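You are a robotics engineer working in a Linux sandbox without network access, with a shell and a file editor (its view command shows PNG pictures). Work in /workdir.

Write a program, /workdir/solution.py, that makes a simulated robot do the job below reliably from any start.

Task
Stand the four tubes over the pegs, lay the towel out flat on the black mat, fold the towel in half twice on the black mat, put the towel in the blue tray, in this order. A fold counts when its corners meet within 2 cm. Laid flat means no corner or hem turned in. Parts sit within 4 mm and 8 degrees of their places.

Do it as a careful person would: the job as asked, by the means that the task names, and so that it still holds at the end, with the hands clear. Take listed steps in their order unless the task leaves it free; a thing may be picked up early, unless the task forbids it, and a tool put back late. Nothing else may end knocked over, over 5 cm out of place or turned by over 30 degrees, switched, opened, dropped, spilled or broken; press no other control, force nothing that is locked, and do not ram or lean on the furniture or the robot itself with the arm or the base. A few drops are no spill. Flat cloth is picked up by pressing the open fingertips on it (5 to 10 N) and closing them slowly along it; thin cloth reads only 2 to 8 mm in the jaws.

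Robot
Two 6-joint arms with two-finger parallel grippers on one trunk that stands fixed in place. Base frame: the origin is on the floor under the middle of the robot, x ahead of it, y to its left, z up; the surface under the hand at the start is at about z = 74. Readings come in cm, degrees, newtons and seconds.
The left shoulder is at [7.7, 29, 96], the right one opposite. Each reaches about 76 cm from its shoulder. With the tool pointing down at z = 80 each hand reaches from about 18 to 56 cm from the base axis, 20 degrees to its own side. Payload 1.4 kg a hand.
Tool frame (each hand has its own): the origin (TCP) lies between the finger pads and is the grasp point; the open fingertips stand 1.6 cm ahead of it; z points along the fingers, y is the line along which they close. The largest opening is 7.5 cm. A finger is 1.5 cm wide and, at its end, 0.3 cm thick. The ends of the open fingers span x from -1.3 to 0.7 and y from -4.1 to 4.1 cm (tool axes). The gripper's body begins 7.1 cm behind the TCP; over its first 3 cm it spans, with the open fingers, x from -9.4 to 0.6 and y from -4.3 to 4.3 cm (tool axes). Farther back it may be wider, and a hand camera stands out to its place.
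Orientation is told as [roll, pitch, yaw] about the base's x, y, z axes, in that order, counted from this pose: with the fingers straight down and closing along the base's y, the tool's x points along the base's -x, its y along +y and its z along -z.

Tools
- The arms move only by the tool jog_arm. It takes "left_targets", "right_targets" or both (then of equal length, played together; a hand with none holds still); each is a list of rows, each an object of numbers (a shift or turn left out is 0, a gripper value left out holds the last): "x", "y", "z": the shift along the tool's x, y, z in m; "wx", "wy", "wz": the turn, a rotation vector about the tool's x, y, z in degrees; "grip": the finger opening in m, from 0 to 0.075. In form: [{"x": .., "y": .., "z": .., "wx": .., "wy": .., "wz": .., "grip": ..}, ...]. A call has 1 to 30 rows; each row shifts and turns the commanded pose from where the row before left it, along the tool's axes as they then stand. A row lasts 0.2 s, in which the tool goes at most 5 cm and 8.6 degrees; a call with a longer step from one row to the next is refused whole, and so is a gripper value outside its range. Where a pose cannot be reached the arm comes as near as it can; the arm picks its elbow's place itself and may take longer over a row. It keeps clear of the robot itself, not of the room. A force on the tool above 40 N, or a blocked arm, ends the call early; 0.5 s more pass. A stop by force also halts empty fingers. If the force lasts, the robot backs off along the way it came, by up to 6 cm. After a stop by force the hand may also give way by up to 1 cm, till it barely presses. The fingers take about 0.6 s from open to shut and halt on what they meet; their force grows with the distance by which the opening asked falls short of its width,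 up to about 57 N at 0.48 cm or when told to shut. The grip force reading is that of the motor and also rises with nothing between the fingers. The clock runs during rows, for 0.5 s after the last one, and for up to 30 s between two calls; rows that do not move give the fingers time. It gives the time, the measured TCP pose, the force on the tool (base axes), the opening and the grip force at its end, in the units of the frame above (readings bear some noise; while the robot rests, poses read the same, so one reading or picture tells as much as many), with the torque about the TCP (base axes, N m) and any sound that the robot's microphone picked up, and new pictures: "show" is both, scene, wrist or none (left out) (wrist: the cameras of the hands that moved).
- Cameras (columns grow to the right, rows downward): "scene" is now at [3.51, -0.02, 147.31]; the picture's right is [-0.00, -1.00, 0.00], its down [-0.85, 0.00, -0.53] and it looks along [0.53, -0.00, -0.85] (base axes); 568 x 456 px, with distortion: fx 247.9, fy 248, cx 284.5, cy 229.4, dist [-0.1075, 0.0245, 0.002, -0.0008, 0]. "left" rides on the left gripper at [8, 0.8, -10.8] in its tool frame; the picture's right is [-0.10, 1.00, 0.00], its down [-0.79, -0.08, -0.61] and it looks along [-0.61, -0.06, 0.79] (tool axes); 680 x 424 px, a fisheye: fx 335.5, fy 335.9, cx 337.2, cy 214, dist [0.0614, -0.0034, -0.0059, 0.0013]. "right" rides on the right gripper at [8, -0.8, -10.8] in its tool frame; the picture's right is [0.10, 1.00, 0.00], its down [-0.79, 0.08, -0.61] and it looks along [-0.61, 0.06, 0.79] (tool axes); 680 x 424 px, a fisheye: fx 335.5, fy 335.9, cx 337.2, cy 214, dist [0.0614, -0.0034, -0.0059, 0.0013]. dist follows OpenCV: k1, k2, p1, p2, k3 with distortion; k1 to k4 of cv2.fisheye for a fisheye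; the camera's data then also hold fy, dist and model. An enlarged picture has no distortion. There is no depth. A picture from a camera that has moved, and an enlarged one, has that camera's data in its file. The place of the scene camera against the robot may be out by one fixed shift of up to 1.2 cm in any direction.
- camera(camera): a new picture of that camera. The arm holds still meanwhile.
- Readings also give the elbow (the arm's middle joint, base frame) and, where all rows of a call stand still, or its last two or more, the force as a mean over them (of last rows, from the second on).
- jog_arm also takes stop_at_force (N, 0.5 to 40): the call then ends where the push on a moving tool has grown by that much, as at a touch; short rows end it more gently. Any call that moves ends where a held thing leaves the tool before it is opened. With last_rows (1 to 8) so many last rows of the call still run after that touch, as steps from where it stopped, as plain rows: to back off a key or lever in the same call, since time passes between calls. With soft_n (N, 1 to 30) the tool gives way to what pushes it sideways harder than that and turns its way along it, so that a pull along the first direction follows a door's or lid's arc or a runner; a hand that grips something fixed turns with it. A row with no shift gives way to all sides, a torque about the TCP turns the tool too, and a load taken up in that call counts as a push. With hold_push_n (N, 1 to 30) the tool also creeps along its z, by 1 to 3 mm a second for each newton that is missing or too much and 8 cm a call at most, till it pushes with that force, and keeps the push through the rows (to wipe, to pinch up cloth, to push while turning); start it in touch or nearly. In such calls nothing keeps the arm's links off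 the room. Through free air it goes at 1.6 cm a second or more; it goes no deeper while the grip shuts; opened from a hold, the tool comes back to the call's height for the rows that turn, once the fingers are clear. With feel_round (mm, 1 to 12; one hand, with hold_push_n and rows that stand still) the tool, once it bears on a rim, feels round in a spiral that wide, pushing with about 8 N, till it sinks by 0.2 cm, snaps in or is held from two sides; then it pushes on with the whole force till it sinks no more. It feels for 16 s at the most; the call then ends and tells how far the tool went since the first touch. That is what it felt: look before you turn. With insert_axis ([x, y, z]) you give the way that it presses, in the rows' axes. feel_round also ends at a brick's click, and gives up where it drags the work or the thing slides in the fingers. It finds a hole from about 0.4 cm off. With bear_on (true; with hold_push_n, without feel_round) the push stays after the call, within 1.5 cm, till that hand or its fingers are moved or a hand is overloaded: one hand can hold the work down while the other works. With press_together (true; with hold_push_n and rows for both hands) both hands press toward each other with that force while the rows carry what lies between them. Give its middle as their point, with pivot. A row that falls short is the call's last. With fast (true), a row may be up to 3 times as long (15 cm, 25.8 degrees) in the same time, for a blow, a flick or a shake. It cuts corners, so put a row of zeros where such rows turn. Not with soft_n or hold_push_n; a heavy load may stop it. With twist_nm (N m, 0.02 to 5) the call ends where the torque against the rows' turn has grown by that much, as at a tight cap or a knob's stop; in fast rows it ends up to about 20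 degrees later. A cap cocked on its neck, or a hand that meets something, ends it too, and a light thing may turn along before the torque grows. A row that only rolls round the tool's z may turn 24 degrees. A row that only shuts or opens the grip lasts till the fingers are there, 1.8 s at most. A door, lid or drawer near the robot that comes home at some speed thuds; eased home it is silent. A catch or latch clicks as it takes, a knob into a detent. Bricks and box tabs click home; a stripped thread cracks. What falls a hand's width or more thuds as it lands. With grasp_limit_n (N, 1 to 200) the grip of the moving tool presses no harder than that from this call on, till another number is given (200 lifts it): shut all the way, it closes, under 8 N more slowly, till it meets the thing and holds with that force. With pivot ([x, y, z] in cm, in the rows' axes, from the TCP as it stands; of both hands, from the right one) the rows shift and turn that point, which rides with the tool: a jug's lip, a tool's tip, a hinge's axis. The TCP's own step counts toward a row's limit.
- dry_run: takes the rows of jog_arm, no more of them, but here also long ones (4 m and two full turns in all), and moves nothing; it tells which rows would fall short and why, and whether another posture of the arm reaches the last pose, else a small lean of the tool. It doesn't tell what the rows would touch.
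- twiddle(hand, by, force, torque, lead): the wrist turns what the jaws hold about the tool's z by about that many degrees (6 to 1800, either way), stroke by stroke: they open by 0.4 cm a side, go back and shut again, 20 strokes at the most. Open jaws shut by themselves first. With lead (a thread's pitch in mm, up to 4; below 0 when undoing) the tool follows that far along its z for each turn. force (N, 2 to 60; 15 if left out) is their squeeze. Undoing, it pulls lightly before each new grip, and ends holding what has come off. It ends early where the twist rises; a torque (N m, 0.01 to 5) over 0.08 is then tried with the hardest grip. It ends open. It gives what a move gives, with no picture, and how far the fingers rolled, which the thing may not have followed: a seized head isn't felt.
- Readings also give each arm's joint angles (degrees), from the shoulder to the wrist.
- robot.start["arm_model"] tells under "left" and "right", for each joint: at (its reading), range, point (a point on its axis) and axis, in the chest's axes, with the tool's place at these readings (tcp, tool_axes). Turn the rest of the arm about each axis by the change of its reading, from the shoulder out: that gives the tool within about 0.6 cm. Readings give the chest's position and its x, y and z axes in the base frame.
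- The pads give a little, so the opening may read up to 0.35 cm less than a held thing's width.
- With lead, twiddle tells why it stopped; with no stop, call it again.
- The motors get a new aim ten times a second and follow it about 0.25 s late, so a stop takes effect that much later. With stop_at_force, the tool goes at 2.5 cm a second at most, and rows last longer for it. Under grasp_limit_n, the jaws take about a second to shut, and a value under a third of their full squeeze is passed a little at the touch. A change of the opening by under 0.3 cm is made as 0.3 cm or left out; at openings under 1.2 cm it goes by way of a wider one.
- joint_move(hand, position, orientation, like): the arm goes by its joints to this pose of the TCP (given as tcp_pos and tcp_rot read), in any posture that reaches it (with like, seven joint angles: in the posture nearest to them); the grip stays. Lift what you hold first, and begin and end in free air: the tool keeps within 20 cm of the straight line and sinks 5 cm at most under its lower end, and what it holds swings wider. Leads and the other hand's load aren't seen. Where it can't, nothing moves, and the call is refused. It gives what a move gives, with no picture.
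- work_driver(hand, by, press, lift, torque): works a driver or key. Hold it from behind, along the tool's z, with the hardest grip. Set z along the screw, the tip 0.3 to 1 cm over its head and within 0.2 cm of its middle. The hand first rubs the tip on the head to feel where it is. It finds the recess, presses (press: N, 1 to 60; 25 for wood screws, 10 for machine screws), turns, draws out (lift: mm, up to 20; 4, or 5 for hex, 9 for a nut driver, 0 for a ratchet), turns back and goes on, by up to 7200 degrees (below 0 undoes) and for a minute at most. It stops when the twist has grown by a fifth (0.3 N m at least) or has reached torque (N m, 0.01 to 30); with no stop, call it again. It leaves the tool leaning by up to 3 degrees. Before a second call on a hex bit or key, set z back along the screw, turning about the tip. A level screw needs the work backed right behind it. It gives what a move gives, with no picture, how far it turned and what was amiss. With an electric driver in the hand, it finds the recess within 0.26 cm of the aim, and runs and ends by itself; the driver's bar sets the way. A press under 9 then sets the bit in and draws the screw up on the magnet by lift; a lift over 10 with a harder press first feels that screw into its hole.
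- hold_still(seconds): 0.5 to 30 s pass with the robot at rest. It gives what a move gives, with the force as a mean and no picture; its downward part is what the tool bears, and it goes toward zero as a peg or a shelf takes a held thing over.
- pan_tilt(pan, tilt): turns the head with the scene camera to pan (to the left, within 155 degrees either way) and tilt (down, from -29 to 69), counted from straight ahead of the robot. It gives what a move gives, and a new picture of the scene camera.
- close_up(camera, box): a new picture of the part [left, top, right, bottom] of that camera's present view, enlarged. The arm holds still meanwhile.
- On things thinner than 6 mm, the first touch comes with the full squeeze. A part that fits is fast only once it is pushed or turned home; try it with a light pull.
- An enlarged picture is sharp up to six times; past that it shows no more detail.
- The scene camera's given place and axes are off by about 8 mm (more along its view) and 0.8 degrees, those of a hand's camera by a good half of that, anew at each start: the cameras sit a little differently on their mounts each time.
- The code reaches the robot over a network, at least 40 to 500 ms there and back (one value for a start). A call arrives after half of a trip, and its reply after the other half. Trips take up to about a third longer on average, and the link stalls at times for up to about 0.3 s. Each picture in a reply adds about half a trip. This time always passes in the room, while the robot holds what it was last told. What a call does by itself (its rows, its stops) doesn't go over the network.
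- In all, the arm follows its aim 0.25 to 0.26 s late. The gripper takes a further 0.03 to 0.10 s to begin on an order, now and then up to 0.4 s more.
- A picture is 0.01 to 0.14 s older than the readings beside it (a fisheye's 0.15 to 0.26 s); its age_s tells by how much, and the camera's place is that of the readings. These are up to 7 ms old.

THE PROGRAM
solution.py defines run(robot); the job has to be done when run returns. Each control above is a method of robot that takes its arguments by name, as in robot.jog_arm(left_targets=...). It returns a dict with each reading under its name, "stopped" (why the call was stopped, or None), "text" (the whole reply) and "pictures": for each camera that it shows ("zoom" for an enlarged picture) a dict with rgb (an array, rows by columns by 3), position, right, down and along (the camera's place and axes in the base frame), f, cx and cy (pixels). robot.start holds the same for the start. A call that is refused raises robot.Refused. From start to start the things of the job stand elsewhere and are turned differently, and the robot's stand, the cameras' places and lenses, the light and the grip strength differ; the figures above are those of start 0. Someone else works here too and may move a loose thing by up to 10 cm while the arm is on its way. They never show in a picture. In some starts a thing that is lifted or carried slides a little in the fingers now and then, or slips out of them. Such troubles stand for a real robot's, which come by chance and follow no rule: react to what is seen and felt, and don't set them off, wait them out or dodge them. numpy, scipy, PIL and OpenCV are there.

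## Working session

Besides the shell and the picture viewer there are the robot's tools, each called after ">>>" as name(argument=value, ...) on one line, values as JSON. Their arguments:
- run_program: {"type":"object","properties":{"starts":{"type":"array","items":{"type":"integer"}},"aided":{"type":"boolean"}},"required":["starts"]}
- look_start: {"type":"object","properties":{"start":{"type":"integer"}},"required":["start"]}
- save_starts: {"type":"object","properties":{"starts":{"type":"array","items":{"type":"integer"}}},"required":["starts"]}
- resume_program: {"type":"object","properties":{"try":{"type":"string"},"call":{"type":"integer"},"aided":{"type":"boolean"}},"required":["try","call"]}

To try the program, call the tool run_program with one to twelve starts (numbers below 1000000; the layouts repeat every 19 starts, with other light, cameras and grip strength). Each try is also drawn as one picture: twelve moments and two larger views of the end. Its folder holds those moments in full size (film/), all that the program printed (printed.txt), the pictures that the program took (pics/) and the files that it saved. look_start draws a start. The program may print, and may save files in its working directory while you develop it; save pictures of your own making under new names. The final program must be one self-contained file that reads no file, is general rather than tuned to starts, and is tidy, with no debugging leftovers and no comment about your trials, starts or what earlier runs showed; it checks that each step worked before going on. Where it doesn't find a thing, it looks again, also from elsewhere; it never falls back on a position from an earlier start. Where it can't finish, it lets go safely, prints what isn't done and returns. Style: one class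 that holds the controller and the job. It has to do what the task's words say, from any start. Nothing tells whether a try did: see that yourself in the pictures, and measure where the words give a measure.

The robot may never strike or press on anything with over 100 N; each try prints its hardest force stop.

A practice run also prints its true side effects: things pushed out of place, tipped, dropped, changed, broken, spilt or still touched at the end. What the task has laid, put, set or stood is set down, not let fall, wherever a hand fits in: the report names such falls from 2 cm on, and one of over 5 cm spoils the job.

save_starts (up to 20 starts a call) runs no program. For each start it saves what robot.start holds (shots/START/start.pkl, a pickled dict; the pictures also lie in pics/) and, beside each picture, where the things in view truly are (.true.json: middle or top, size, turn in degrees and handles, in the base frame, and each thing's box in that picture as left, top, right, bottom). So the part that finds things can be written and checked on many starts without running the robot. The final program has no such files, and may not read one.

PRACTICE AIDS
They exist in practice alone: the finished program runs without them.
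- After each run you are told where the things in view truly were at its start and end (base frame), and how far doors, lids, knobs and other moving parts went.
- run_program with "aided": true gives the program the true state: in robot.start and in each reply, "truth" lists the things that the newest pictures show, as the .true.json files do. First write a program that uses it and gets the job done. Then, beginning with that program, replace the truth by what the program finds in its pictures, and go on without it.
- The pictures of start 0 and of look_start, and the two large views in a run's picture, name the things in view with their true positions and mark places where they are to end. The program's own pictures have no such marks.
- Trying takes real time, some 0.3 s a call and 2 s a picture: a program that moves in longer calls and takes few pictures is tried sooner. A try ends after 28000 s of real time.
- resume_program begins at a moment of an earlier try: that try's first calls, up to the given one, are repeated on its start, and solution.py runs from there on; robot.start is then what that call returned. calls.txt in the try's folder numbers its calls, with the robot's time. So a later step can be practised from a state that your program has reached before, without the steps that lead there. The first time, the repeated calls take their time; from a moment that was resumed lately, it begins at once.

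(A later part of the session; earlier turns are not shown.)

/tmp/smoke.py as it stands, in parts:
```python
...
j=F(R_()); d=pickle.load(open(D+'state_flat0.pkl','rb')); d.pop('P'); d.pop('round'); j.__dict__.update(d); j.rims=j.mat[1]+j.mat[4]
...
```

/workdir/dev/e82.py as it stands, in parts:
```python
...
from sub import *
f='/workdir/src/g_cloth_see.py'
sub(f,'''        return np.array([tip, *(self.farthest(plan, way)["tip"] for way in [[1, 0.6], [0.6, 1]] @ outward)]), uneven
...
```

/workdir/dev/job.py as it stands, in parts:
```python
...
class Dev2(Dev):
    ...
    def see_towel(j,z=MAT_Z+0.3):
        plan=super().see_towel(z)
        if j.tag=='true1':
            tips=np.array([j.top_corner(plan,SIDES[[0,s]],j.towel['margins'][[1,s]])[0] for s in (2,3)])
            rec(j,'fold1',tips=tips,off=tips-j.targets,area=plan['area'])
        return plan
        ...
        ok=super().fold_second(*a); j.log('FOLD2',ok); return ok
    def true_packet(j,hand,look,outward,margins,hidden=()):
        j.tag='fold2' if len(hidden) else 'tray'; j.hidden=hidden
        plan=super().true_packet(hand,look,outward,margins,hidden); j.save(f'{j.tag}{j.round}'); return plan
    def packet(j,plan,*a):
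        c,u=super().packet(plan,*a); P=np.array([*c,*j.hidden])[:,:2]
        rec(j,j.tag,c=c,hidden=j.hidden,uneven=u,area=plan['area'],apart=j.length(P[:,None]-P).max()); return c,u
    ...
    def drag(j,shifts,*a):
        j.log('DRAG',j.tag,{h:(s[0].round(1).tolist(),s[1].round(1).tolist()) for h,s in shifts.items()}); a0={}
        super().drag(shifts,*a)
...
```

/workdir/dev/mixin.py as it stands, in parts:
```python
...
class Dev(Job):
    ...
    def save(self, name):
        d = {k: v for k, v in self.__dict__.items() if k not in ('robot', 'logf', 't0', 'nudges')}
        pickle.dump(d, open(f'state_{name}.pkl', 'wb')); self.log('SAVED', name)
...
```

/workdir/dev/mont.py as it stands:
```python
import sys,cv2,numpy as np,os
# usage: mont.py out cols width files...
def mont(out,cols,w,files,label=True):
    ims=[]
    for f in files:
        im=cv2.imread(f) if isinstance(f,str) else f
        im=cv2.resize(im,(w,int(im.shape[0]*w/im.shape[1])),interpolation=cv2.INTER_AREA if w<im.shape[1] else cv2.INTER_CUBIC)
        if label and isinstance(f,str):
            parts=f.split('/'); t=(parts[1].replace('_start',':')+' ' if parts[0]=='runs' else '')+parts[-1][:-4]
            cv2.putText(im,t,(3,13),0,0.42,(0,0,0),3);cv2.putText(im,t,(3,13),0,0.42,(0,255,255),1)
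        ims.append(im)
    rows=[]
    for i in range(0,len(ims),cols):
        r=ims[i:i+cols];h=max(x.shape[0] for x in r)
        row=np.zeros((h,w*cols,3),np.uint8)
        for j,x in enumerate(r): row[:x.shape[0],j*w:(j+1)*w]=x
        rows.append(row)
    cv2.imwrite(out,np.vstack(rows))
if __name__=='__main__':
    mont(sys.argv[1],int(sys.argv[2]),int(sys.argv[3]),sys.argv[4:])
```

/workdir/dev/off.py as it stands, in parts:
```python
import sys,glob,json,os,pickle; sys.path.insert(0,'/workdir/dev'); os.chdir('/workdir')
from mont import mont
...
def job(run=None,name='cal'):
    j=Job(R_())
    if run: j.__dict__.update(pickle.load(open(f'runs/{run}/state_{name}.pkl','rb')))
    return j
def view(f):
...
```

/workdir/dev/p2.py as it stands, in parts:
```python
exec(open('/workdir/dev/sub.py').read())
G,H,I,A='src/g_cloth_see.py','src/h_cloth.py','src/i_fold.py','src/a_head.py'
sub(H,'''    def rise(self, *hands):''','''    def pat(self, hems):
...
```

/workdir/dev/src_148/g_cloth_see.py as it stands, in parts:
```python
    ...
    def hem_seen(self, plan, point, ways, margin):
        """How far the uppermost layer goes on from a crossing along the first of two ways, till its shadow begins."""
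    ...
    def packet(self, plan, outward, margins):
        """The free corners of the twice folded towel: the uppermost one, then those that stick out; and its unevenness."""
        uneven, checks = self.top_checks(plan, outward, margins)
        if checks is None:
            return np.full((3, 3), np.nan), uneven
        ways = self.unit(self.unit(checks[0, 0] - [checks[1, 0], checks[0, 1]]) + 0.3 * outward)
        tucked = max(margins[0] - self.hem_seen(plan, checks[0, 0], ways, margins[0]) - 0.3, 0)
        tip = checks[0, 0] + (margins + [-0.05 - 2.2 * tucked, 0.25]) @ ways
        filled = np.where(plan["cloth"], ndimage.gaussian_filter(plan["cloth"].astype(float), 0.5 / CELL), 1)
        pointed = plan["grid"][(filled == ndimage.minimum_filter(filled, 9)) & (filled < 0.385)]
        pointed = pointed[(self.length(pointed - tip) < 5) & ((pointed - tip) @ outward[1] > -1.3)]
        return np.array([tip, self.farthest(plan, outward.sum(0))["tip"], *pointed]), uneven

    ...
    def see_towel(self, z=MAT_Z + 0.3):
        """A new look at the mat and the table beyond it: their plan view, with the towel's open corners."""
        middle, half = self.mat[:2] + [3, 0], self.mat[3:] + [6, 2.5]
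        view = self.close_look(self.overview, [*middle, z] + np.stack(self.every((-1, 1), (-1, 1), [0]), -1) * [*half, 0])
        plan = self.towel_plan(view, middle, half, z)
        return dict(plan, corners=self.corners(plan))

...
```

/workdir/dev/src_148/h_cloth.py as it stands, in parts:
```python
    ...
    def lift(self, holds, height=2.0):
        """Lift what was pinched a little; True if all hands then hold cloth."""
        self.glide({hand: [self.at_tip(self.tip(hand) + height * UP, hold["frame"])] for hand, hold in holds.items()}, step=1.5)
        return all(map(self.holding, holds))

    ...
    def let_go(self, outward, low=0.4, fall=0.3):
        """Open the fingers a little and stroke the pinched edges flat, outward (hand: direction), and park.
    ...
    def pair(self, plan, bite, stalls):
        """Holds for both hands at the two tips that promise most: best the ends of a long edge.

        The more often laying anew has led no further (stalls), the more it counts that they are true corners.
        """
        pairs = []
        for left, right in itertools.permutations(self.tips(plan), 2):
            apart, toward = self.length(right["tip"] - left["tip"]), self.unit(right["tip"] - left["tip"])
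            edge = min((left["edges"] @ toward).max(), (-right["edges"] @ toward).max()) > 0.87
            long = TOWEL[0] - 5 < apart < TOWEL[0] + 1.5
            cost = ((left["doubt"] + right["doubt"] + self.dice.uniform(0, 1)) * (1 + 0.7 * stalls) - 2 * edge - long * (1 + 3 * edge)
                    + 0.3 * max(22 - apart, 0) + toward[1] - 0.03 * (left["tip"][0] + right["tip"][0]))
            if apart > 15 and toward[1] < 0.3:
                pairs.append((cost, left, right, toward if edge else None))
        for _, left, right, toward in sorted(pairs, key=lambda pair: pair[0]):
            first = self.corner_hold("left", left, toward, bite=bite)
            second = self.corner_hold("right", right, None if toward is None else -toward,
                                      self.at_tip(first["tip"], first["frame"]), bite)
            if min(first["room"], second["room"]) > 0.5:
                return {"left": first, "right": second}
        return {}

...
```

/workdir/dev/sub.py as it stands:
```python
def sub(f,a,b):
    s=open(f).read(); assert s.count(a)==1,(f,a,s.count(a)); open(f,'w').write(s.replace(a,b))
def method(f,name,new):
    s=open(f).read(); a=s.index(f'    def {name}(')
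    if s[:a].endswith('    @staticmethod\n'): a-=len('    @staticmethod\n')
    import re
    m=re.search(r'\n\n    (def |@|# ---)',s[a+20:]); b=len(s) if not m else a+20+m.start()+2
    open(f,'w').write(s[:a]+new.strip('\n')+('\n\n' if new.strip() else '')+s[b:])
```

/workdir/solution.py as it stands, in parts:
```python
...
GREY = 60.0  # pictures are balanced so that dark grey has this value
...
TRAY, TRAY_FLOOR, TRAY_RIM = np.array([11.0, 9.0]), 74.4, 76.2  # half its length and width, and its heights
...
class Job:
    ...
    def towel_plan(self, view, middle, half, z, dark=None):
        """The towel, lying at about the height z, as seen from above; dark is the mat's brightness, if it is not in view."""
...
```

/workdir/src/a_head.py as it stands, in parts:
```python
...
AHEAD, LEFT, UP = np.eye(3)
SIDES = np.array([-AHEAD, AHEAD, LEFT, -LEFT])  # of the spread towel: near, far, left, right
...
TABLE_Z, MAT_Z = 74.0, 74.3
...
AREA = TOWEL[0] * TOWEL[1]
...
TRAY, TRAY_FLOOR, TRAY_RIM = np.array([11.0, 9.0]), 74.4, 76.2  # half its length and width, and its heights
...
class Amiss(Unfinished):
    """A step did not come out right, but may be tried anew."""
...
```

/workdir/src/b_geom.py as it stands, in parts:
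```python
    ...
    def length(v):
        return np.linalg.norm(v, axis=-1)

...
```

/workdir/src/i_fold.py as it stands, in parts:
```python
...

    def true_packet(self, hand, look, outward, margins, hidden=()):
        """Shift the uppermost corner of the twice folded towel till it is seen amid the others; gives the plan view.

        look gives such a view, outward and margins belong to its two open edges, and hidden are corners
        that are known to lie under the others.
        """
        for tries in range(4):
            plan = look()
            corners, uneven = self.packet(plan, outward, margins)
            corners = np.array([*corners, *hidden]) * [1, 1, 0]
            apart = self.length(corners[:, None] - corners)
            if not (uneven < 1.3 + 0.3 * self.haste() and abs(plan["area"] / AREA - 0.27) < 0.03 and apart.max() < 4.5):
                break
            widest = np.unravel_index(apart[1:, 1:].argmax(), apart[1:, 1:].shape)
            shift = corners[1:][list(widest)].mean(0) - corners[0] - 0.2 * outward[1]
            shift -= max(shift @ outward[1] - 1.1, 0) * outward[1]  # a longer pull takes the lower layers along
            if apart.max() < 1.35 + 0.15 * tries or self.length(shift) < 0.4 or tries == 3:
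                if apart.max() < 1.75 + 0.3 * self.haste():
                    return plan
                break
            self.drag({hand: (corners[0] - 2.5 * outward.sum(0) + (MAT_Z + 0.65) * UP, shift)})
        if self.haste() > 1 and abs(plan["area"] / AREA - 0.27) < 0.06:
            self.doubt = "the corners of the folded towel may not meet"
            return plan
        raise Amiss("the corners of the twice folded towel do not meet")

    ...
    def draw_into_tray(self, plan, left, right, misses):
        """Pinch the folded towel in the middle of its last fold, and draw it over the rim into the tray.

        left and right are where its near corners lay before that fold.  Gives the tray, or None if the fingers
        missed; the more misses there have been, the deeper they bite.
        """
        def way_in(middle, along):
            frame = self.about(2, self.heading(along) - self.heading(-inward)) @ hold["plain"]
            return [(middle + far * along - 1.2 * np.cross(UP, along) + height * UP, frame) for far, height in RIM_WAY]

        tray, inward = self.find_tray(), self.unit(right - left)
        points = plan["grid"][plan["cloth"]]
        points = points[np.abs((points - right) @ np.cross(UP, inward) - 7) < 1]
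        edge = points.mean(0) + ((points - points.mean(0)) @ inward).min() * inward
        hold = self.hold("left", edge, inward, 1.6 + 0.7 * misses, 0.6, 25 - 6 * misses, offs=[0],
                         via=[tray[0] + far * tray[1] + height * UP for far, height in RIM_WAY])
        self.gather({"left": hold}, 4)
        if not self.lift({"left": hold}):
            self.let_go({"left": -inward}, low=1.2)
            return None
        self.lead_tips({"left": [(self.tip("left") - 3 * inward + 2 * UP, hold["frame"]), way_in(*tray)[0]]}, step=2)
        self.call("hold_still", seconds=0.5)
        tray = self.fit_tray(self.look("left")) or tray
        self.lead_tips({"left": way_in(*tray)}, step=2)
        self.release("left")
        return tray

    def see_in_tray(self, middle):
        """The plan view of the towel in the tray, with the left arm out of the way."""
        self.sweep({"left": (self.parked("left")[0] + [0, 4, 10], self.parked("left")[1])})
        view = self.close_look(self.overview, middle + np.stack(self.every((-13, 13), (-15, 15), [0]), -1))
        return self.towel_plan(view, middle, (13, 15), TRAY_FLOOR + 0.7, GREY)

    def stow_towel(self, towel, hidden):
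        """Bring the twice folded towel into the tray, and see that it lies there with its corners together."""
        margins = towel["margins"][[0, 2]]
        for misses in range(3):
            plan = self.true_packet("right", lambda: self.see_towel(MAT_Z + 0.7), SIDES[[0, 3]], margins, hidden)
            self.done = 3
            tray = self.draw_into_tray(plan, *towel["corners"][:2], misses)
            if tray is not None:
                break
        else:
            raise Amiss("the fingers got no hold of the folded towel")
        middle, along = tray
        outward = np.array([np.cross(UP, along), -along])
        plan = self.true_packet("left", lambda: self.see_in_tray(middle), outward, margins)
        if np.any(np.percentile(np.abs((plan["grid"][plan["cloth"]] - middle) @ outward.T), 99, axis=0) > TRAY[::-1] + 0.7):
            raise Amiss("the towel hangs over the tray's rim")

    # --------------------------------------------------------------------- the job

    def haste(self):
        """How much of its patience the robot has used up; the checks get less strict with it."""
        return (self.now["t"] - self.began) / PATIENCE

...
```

```bash
cd /workdir && cat > /tmp/ed.py <<'EOF'
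import sys; sys.path.insert(0,'/workdir/dev')
from sub import *
f='src/i_fold.py'
method(f,'true_packet','''
    def openness(self, plan, outward, margins, hidden=()):
        """The free corners of the twice folded towel, the uppermost first, and the greatest distance between them.

        outward and margins belong to its two open edges, and hidden are corners that are known to lie under
        the others.  The distance is endless if the towel is rumpled.
        """
        corners, uneven = self.packet(plan, outward, margins)
        corners = np.array([*corners, *hidden]) * [1, 1, 0]
        neat = uneven < 1.3 + 0.3 * self.haste() and abs(plan["area"] / AREA - 0.27) < 0.03
        return corners, self.length(corners[:, None] - corners).max() if neat else np.inf

    def judge(self, plan, apart):
        """Go on only if the corners of the twice folded towel meet, or if no time is left to do better."""
        if apart < 1.75 + 0.3 * self.haste():
            return
        if self.haste() < 1 or abs(plan["area"] / AREA - 0.27) > 0.06:
            raise Amiss("the corners of the twice folded towel do not meet")
        self.doubt = "the corners of the folded towel may not meet"

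    def true_packet(self, margins, hidden):
        """Shift the uppermost corner of the twice folded towel till it is seen amid the others; gives the plan view."""
        outward = SIDES[[0, 3]]
        for tries in range(4):
            plan = self.see_towel(MAT_Z + 0.7)
            (top, *lower), apart = self.openness(plan, outward, margins, hidden)
            if tries == 3 or not 1.35 + 0.15 * tries < apart < 4.5:
                break
            widest = max(itertools.combinations(lower, 2), key=lambda pair: self.length(pair[0] - pair[1]))
            shift = np.mean(widest, 0) - top - 0.2 * outward[1]
            shift -= np.maximum(outward @ shift - 1.1, 0) @ outward  # a longer pull takes the lower layers along
            if self.length(shift) < 0.4:
                break
            self.drag({"right": (top - 2.5 * outward.sum(0) + (MAT_Z + 0.65) * UP, shift)})
        self.judge(plan, apart)
        return plan
''')
method(f,'stow_towel','''
    def stow_towel(self, towel, hidden):
        """Bring the twice folded towel into the tray, and see that it lies there with its corners together."""
        margins = towel["margins"][[0, 2]]
        for misses in range(3):
            plan = self.true_packet(margins, hidden)
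            self.done = 3
            tray = self.draw_into_tray(plan, *towel["corners"][:2], misses)
            plan = tray and self.see_in_tray(tray[0])
            if plan and plan["area"] > 0.1 * AREA:
                break
        else:
            raise Amiss("the fingers got no hold of the folded towel")
        middle, along = tray
        outward = np.array([np.cross(UP, along), -along])
        self.judge(plan, self.openness(plan, outward, margins)[1])
        if np.any(np.percentile(np.abs((plan["grid"][plan["cloth"]] - middle) @ outward.T), 99, axis=0) > TRAY[::-1] + 0.7):
            raise Amiss("the towel hangs over the tray's rim")
''')
sub(f,'''        if not self.lift({"left": hold}):
            self.let_go({"left": -inward}, low=1.2)''','''        if not self.lift({"left": hold}) or self.now["left_width"] < 0.12:
            self.let_go({"left": -inward}, low=1.2)''')
f='src/g_cloth_see.py'
sub(f,'''        tucked = max(margins[0] - self.hem_seen(plan, checks[0, 0], ways, margins[0]) - 0.3, 0)
        tip = checks[0, 0] + (margins + [-0.05 - 2.2 * tucked, 0.25]) @ ways''','''        tucked = np.interp(margins[0] - self.hem_seen(plan, checks[0, 0], ways, margins[0]), (0.45, 1.0), (0, 2.1))
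        tip = checks[0, 0] + (margins + [-0.05 - tucked, 0.25]) @ ways''')
sub(f,'''middle, half = self.mat[:2] + [3, 0], self.mat[3:] + [6, 2.5]''','''middle, half = np.array([min(self.mat[0] + 3, 46), self.mat[1]]), self.mat[3:] + [6, 2.5]''')
f='src/h_cloth.py'
sub(f,'if apart > 15 and toward[1] < 0.3:','if apart > 15 and toward[1] < 0.3 and apart * (1 - toward[1]) > 24:')
f='dev/job.py'
sub(f,'''    def true_packet(j,hand,look,outward,margins,hidden=()):
        j.tag='fold2' if len(hidden) else 'tray'; j.hidden=hidden
        plan=super().true_packet(hand,look,outward,margins,hidden); j.save(f'{j.tag}{j.round}'); return plan
''','''    def openness(j,plan,outward,margins,hidden=()):
        j.tag='fold2' if len(hidden) else 'tray'; j.hidden=hidden
        return super().openness(plan,outward,margins,hidden)
    def judge(j,*a):
        super().judge(*a); j.save(f'{j.tag}{j.round}')
''')
EOF
python3 /tmp/ed.py && grep -n "def largest" -A8 src/*.py && cat dev/off.py && timeout 300 python3 /tmp/smoke.py 2>&1 | cut -c1-260 | tail -60
```

```text
src/d_cam.py:119:    def largest(mask):
src/d_cam.py-120-        labels, count = ndimage.label(mask)
src/d_cam.py-121-        return labels == 1 + np.argmax(np.bincount(labels.ravel())[1:]) if count else mask
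src/d_cam.py-122-
src/d_cam.py-123-    def mat_edges(self, view):
src/d_cam.py-124-        """Rays to the mat's edges in a picture, as a list of (edge's number, rays)."""
src/d_cam.py-125-        table, grey = self.table_and_grey(view["rgb"])
src/d_cam.py-126-        green = self.tints(view["rgb"])[0]
src/d_cam.py-127-        slope = np.stack([cv2.Sobel(green, cv2.CV_32F, 1, 0), cv2.Sobel(green, cv2.CV_32F, 0, 1)], -1) / 8
import sys,glob,json,os,pickle; sys.path.insert(0,'/workdir/dev'); os.chdir('/workdir')
from mont import mont
exec(''.join(open(f).read() for f in sorted(glob.glob('src/*.py'))))
np.set_printoptions(precision=2, suppress=True, linewidth=200)
class R_: start={'t':0}
def job(run=None,name='cal'):
    j=Job(R_())
    if run: j.__dict__.update(pickle.load(open(f'runs/{run}/state_{name}.pkl','rb')))
    return j
def view(f):
    f=f[:-4] if f.endswith(('.png','.pkl')) else f
    v=pickle.load(open(f+'.pkl','rb')); v['rgb']=cv2.imread(f+'.png')[:,:,::-1].copy(); v['name']=f
    if 'gain' not in v:
        o=sorted(glob.glob(os.path.dirname(f)+'/*_'+v['camera']+'.png'))
        if o:
            w=pickle.load(open(o[0][:-4]+'.pkl','rb')); w['rgb']=cv2.imread(o[0])[:,:,::-1]; v['gain']=GREY/job().own_grey(w)
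        else: v['gain']=GREY/np.median(v['rgb'][v['rgb'].max(-1)<110],0)
    v['rgb']=(v['rgb']*v['gain']).astype(np.float32); return v
def truth(i):
    d={}
    for c in ['scene','left','right']:
        for o in json.load(open(f'/workdir/shots/{i%19}/pics/000_{c}.true.json'))['things']:
            o=dict(o);o.pop('box',None); d[json.dumps(o)]=o
    T={}
    for o in d.values(): T.setdefault(o['name'],[]).append(o)
    return T
def bgr(v): return np.clip(v['rgb'][:,:,::-1],0,255).astype(np.uint8).copy()
def draw_plan(plan,corners=(),true=None,text=''):
    im=bgr(plan)[::-1,::-1].copy(); H,W=im.shape[:2]; P=lambda p: ip((W-1-(p[1]-plan['grid'][0,0,1])/CELL,H-1-(p[0]-plan['grid'][0,0,0])/CELL))
    cv2.drawContours(im,cv2.findContours(plan['cloth'][::-1,::-1].astype(np.uint8),cv2.RETR_LIST,cv2.CHAIN_APPROX_NONE)[0],-1,(0,160,0),1)
    for p in ([] if true is None else true): cv2.circle(im,P(p),4,(255,0,0),1)
    for c in corners:
        cv2.line(im,P(c['tip']),P(c['tip']+5*c['edges'][0]),(0,255,255),2); cv2.line(im,P(c['tip']),P(c['tip']+2.5*c['edges'][1]),(255,255,0),2)
        cv2.putText(im,f"{c['doubt']:.1f}/{c['missing']:.1f}",tuple(np.add(P(c['tip']),(-30,-6)).tolist()),0,0.5,(255,0,255),1)
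    cv2.putText(im,text,(3,14),0,0.5,(0,255,255),1); return im
def ip(p): return tuple(int(round(float(x))) for x in p)
look left 0630_left
look scene 0636_scene_z
4
look scene 0507_scene_z
look scene 0507_scene_z
look scene 0507_scene_z
look scene 0521_scene_z
look scene 0523_scene_z
look scene 0547_scene_z
look scene 0594_scene_z
look scene 0608_scene_z
look left 0617_scene
look left 0630_left
look scene 0636_scene_z
4
[507 t=970.7 rt=0] shot 0507_scene_z see [[53.1, -18.6, 74.4], [53.7, 14.4, 75.2], [29.5, 16.4, 75.6], [27.6, -16.4, 74.9]] 1.0 [33.02 24.3  32.87 25.52]
[507 t=970.7 rt=0] corners 867 [([27.6, -16.9], np.float64(0.7), np.float64(0.4)), ([54.0, 15.2], np.float64(0.7), np.float64(0.3)), ([53.4, -18.7], np.float64(0.9), np.float64(0.3)), ([28.6, 17.0], np.float64(2.2), np.float64(0.8))]
[507 t=970.7 rt=0] shot 0507_scene_z see [[53.1, -18.6, 74.4], [53.7, 14.4, 75.2], [29.5, 16.4, 75.6], [27.6, -16.4, 74.9]] 1.0 [33.02 24.3  32.87 25.52]
[507 t=970.7 rt=0] corners 867 [([27.6, -16.9], np.float64(0.7), np.float64(0.4)), ([54.0, 15.2], np.float64(0.7), np.float64(0.3)), ([53.4, -18.7], np.float64(0.9), np.float64(0.3)), ([28.6, 17.0], np.float64(2.2), np.float64(0.8))]
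[507 t=970.7 rt=0] SLIDE see smooth left [31.2 13.7 74.3] room 5.8 way [-1.4  1.4  0.1] went [-1.4  1.4  0.1] elbow 129
[507 t=970.7 rt=0] shot 0507_scene_z see [[53.1, -18.6, 74.4], [53.7, 14.4, 75.2], [29.5, 16.4, 75.6], [27.6, -16.4, 74.9]] 1.0 [33.02 24.3  32.87 25.52]
[507 t=970.7 rt=0] corners 867 [([27.6, -16.9], np.float64(0.7), np.float64(0.4)), ([54.0, 15.2], np.float64(0.7), np.float64(0.3)), ([53.4, -18.7], np.float64(0.9), np.float64(0.3)), ([28.6, 17.0], np.float64(2.2), np.float64(0.8))]
[507 t=970.7 rt=0] REC {"tag": "flat", "round": 0, "P": {"a": 5.3}, "pic": "0507_scene_z", "L": [[27.64, -16.41, 74.9], [53.06, -18.59, 74.4], [53.68, 14.41, 75.2], [29.46, 16.41, 75.6]], "F": [[28.18, 16.74, 74.3], [27.55, -16.88, 74.3], [54.02, 15.26, 74.3],
[507 t=970.7 rt=0] SAVED flat0
[507 t=970.7 rt=0] SLIDE fold1 gather left [53.1 13.8 74.3] room 5.8 way [-1.5  0.1  0. ] went [-1.5  0.1 -0. ] elbow 61
[507 t=970.7 rt=0] SLIDE fold1 gather right [ 52.1 -16.5  74.3] room 3.7 way [-1.5  0.1  0. ] went [-1.5  0.1  0. ] elbow 61
[507 t=970.7 rt=0] shot 0521_scene_z fold1 [[50.8, -18.0, 75.8], [52.3, 13.8, 77.6], [30.3, 16.8, 75.6], [27.6, -16.2, 74.9]] 0.95 [31.9  22.32 33.13 23.2 ]
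[507 t=970.7 rt=0] corners 851 [([27.5, -16.7], np.float64(0.8), np.float64(0.3)), ([29.4, 17.2], np.float64(1.3), np.float64(0.7)), ([54.7, 10.7], np.float64(2.3), np.float64(0.6))]
[507 t=970.7 rt=1] shot 0523_scene_z fold1 [[40.6, -17.5, 82.4], [41.4, 14.4, 84.2], [30.3, 16.8, 75.6], [27.6, -16.2, 74.9]] 0.62 [31.97 14.26 33.13 14.99]
[507 t=970.7 rt=1] corners 609 [([27.5, -16.7], np.float64(0.6), np.float64(0.3)), ([29.5, 17.2], np.float64(1.5), np.float64(0.7)), ([45.7, 16.4], np.float64(1.8), np.float64(-0.4))]
[507 t=970.7 rt=2] SLIDE fold1 smooth left [31.6 13.4 74.5] room 6.1 way [-1.4  1.4  0.1] went [-1.4  1.4  0.1] elbow 127
[507 t=970.7 rt=2] SLIDE fold1 smooth right [ 31.  -14.   74.5] room 5.7 way [-1.4 -1.4  0.1] went [-1.4 -1.4  0.1] elbow 126
[507 t=970.7 rt=2] shot 0547_scene_z true1 [[27.5, -17.3, 75.3], [28.3, 15.9, 75.0], [29.4, 17.1, 75.0], [27.5, -16.3, 75.0]] 0.51 [33.22  1.63 33.47  1.04]
[507 t=970.7 rt=2] corners 453 [([27.5, -17.3], np.float64(1.2), np.float64(0.4)), ([28.4, 17.3], np.float64(1.4), np.float64(1.0))]
[507 t=970.7 rt=2] REC {"tag": "fold1", "round": 0, "P": {"a": 5.3}, "pic": "0547_scene_z", "L": [[27.54, -16.31, 75.0], [27.55, -17.31, 75.3], [28.27, 15.9, 75.0], [29.36, 17.1, 75.0]], "tips": [[28.34, 16.17, 74.3], [27.75, -17.09, 74.3]], "off": [[-0.2, -0.
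[507 t=970.7 rt=2] SAVED fold10
[507 t=970.7 rt=2] SLIDE fold2 gather left [34.5 15.3 74.4] room 5.5 way [-0.1 -1.8  0. ] went [-0.1 -1.8  0. ] elbow 114
[507 t=970.7 rt=2] SLIDE fold2 smooth right [ 33.4 -11.8  74.7] room 5.4 way [-0.2 -3.4  0.2] went [-0.2 -3.4  0.2] elbow 111
[507 t=970.7 rt=2] SLIDE fold2 smooth right [ 29.8 -12.8  74.8] room 3.3 way [-1.3 -2.4  0.2] went [-1.3 -2.3  0.2] elbow 126
[507 t=970.7 rt=2] FOLD2 True
[507 t=970.7 rt=2] shot 0594_scene_z fold2 [[27.3, -17.3, 75.1], [26.9, -16.1, 75.0], [27.3, -16.1, 75.2], [27.4, -16.4, 74.8]] 0.27 [1.27 0.45 0.51 0.95]
[507 t=970.7 rt=2] corners 219 [([26.9, -17.3], np.float64(1.0), np.float64(0.5))]
[507 t=970.7 rt=2] REC {"tag": "fold2", "round": 0, "P": {"a": 5.3}, "pic": "0594_scene_z", "L": [[27.44, -16.41, 74.8], [27.35, -17.31, 75.1], [26.94, -16.12, 75.0], [27.34, -16.11, 75.2]], "c": [[27.33, -16.29, 75.0], [27.43, -17.37, 75.0], [26.93, -16.17, 7
[507 t=970.7 rt=2] SAVED fold20
[507 t=971.7 rt=3] SLIDE fold2 gather left [35.4 -1.  74.8] room 6.4 way [-0.  -0.8  0. ] went [-0.  -0.8  0. ] elbow 103
[507 t=972.7 rt=4] shot 0636_scene_z tray [[23.0, 24.7, 75.1], [22.6, 25.6, 75.2], [23.1, 25.4, 75.3], [23.0, 25.9, 74.9]] 0.26 [1.08 0.59 0.65 1.22]
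[507 t=972.7 rt=4] TRAYPOS [29.8  32.98 74.4 ] [29.62 32.81 74.4 ] (array([-7.7, -8. ,  0.7]), array([5.8, 9.6, 0.7]))
[507 t=972.7 rt=4] REC {"tag": "tray", "round": 0, "P": {"a": 5.3}, "pic": "0636_scene_z", "L": [[22.98, 25.85, 74.9], [22.99, 24.65, 75.1], [22.58, 25.65, 75.2], [23.09, 25.35, 75.3]], "c": [[23.06, 25.8, 75.1], [22.9, 25.08, 75.1], [23.0, 24.98, 75.1]], "hid
[507 t=972.7 rt=4] SAVED tray0
[507 t=972.7 rt=4] BLOCKED None
[507 t=972.7 rt=4] shot 0507_scene_z see [[53.1, -18.6, 74.4], [53.7, 14.4, 75.2], [29.5, 16.4, 75.6], [27.6, -16.4, 74.9]] 1.0 [33.02 24.3  32.87 25.52]
[507 t=972.7 rt=4] corners 867 [([27.6, -16.9], np.float64(0.7), np.float64(0.4)), ([54.0, 15.2], np.float64(0.7), np.float64(0.3)), ([53.4, -18.7], np.float64(0.9), np.float64(0.3)), ([28.6, 17.0], np.float64(2.2), np.float64(0.8))]
[507 t=972.7 rt=4] shot 0507_scene_z see [[53.1, -18.6, 74.4], [53.7, 14.4, 75.2], [29.5, 16.4, 75.6], [27.6, -16.4, 74.9]] 1.0 [33.02 24.3  32.87 25.52]
[507 t=972.7 rt=4] corners 867 [([27.6, -16.9], np.float64(0.7), np.float64(0.4)), ([54.0, 15.2], np.float64(0.7), np.float64(0.3)), ([53.4, -18.7], np.float64(0.9), np.float64(0.3)), ([28.6, 17.0], np.float64(2.2), np.float64(0.8))]
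[507 t=972.7 rt=4] SLIDE see smooth left [31.2 13.7 74.3] room 5.8 way [-1.4  1.4  0.1] went [-1.4  1.4  0.1] elbow 129
[507 t=972.7 rt=4] shot 0507_scene_z see [[53.1, -18.6, 74.4], [53.7, 14.4, 75.2], [29.5, 16.4, 75.6], [27.6, -16.4, 74.9]] 1.0 [33.02 24.3  32.87 25.52]
[507 t=972.7 rt=4] corners 867 [([27.6, -16.9], np.float64(0.7), np.float64(0.4)), ([54.0, 15.2], np.float64(0.7), np.float64(0.3)), ([53.4, -18.7], np.float64(0.9), np.float64(0.3)), ([28.6, 17.0], np.float64(2.2), np.float64(0.8))]
[507 t=972.7 rt=4] REC {"tag": "flat", "round": 1, "P": {"a": 5.3}, "pic": "0507_scene_z", "L": [[27.64, -16.41, 74.9], [53.06, -18.59, 74.4], [53.68, 14.41, 75.2], [29.46, 16.41, 75.6]], "F": [[28.18, 16.74, 74.3], [27.55, -16.88, 74.3], [54.02, 15.26, 74.3],
[507 t=972.7 rt=4] SAVED flat1
[507 t=972.7 rt=4] SLID
```

```bash
cd /workdir && cat > /tmp/t.py <<'EOF'
import sys; sys.path.insert(0,'/workdir/dev')
from off import *
j=job('147_start157','flat0')
v=view('runs/147_start157/v/0617_scene')
m=np.array([29.8,32.98,74.4])
p=j.towel_plan(v,m,(13,15),TRAY_FLOOR+0.7,GREY); print(p['area'])
p=j.towel_plan(v,m+[30,-80,0],(5,5),TRAY_FLOOR+0.7,GREY); print(p['area'])
try: print(j.openness(p,SIDES[[0,3]],np.array([2,2.])))
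except Exception as e: print('ERR',repr(e))
EOF
python3 /tmp/t.py; cat src/*.py > solution.py; python3 -m py_compile solution.py; rm -rf __pycache__; wc -l solution.py; tail -5 solution.py
```

```text
0.0
92.07000000000002
(array([[nan, nan, nan],
       [nan, nan, nan],
       [nan, nan, nan]]), inf)
1796 solution.py
            print(f"gave up: {trouble}; not done:", ", ".join(STEPS[self.done:] or STEPS[:1]))


def run(robot):
    Job(robot).work()
```

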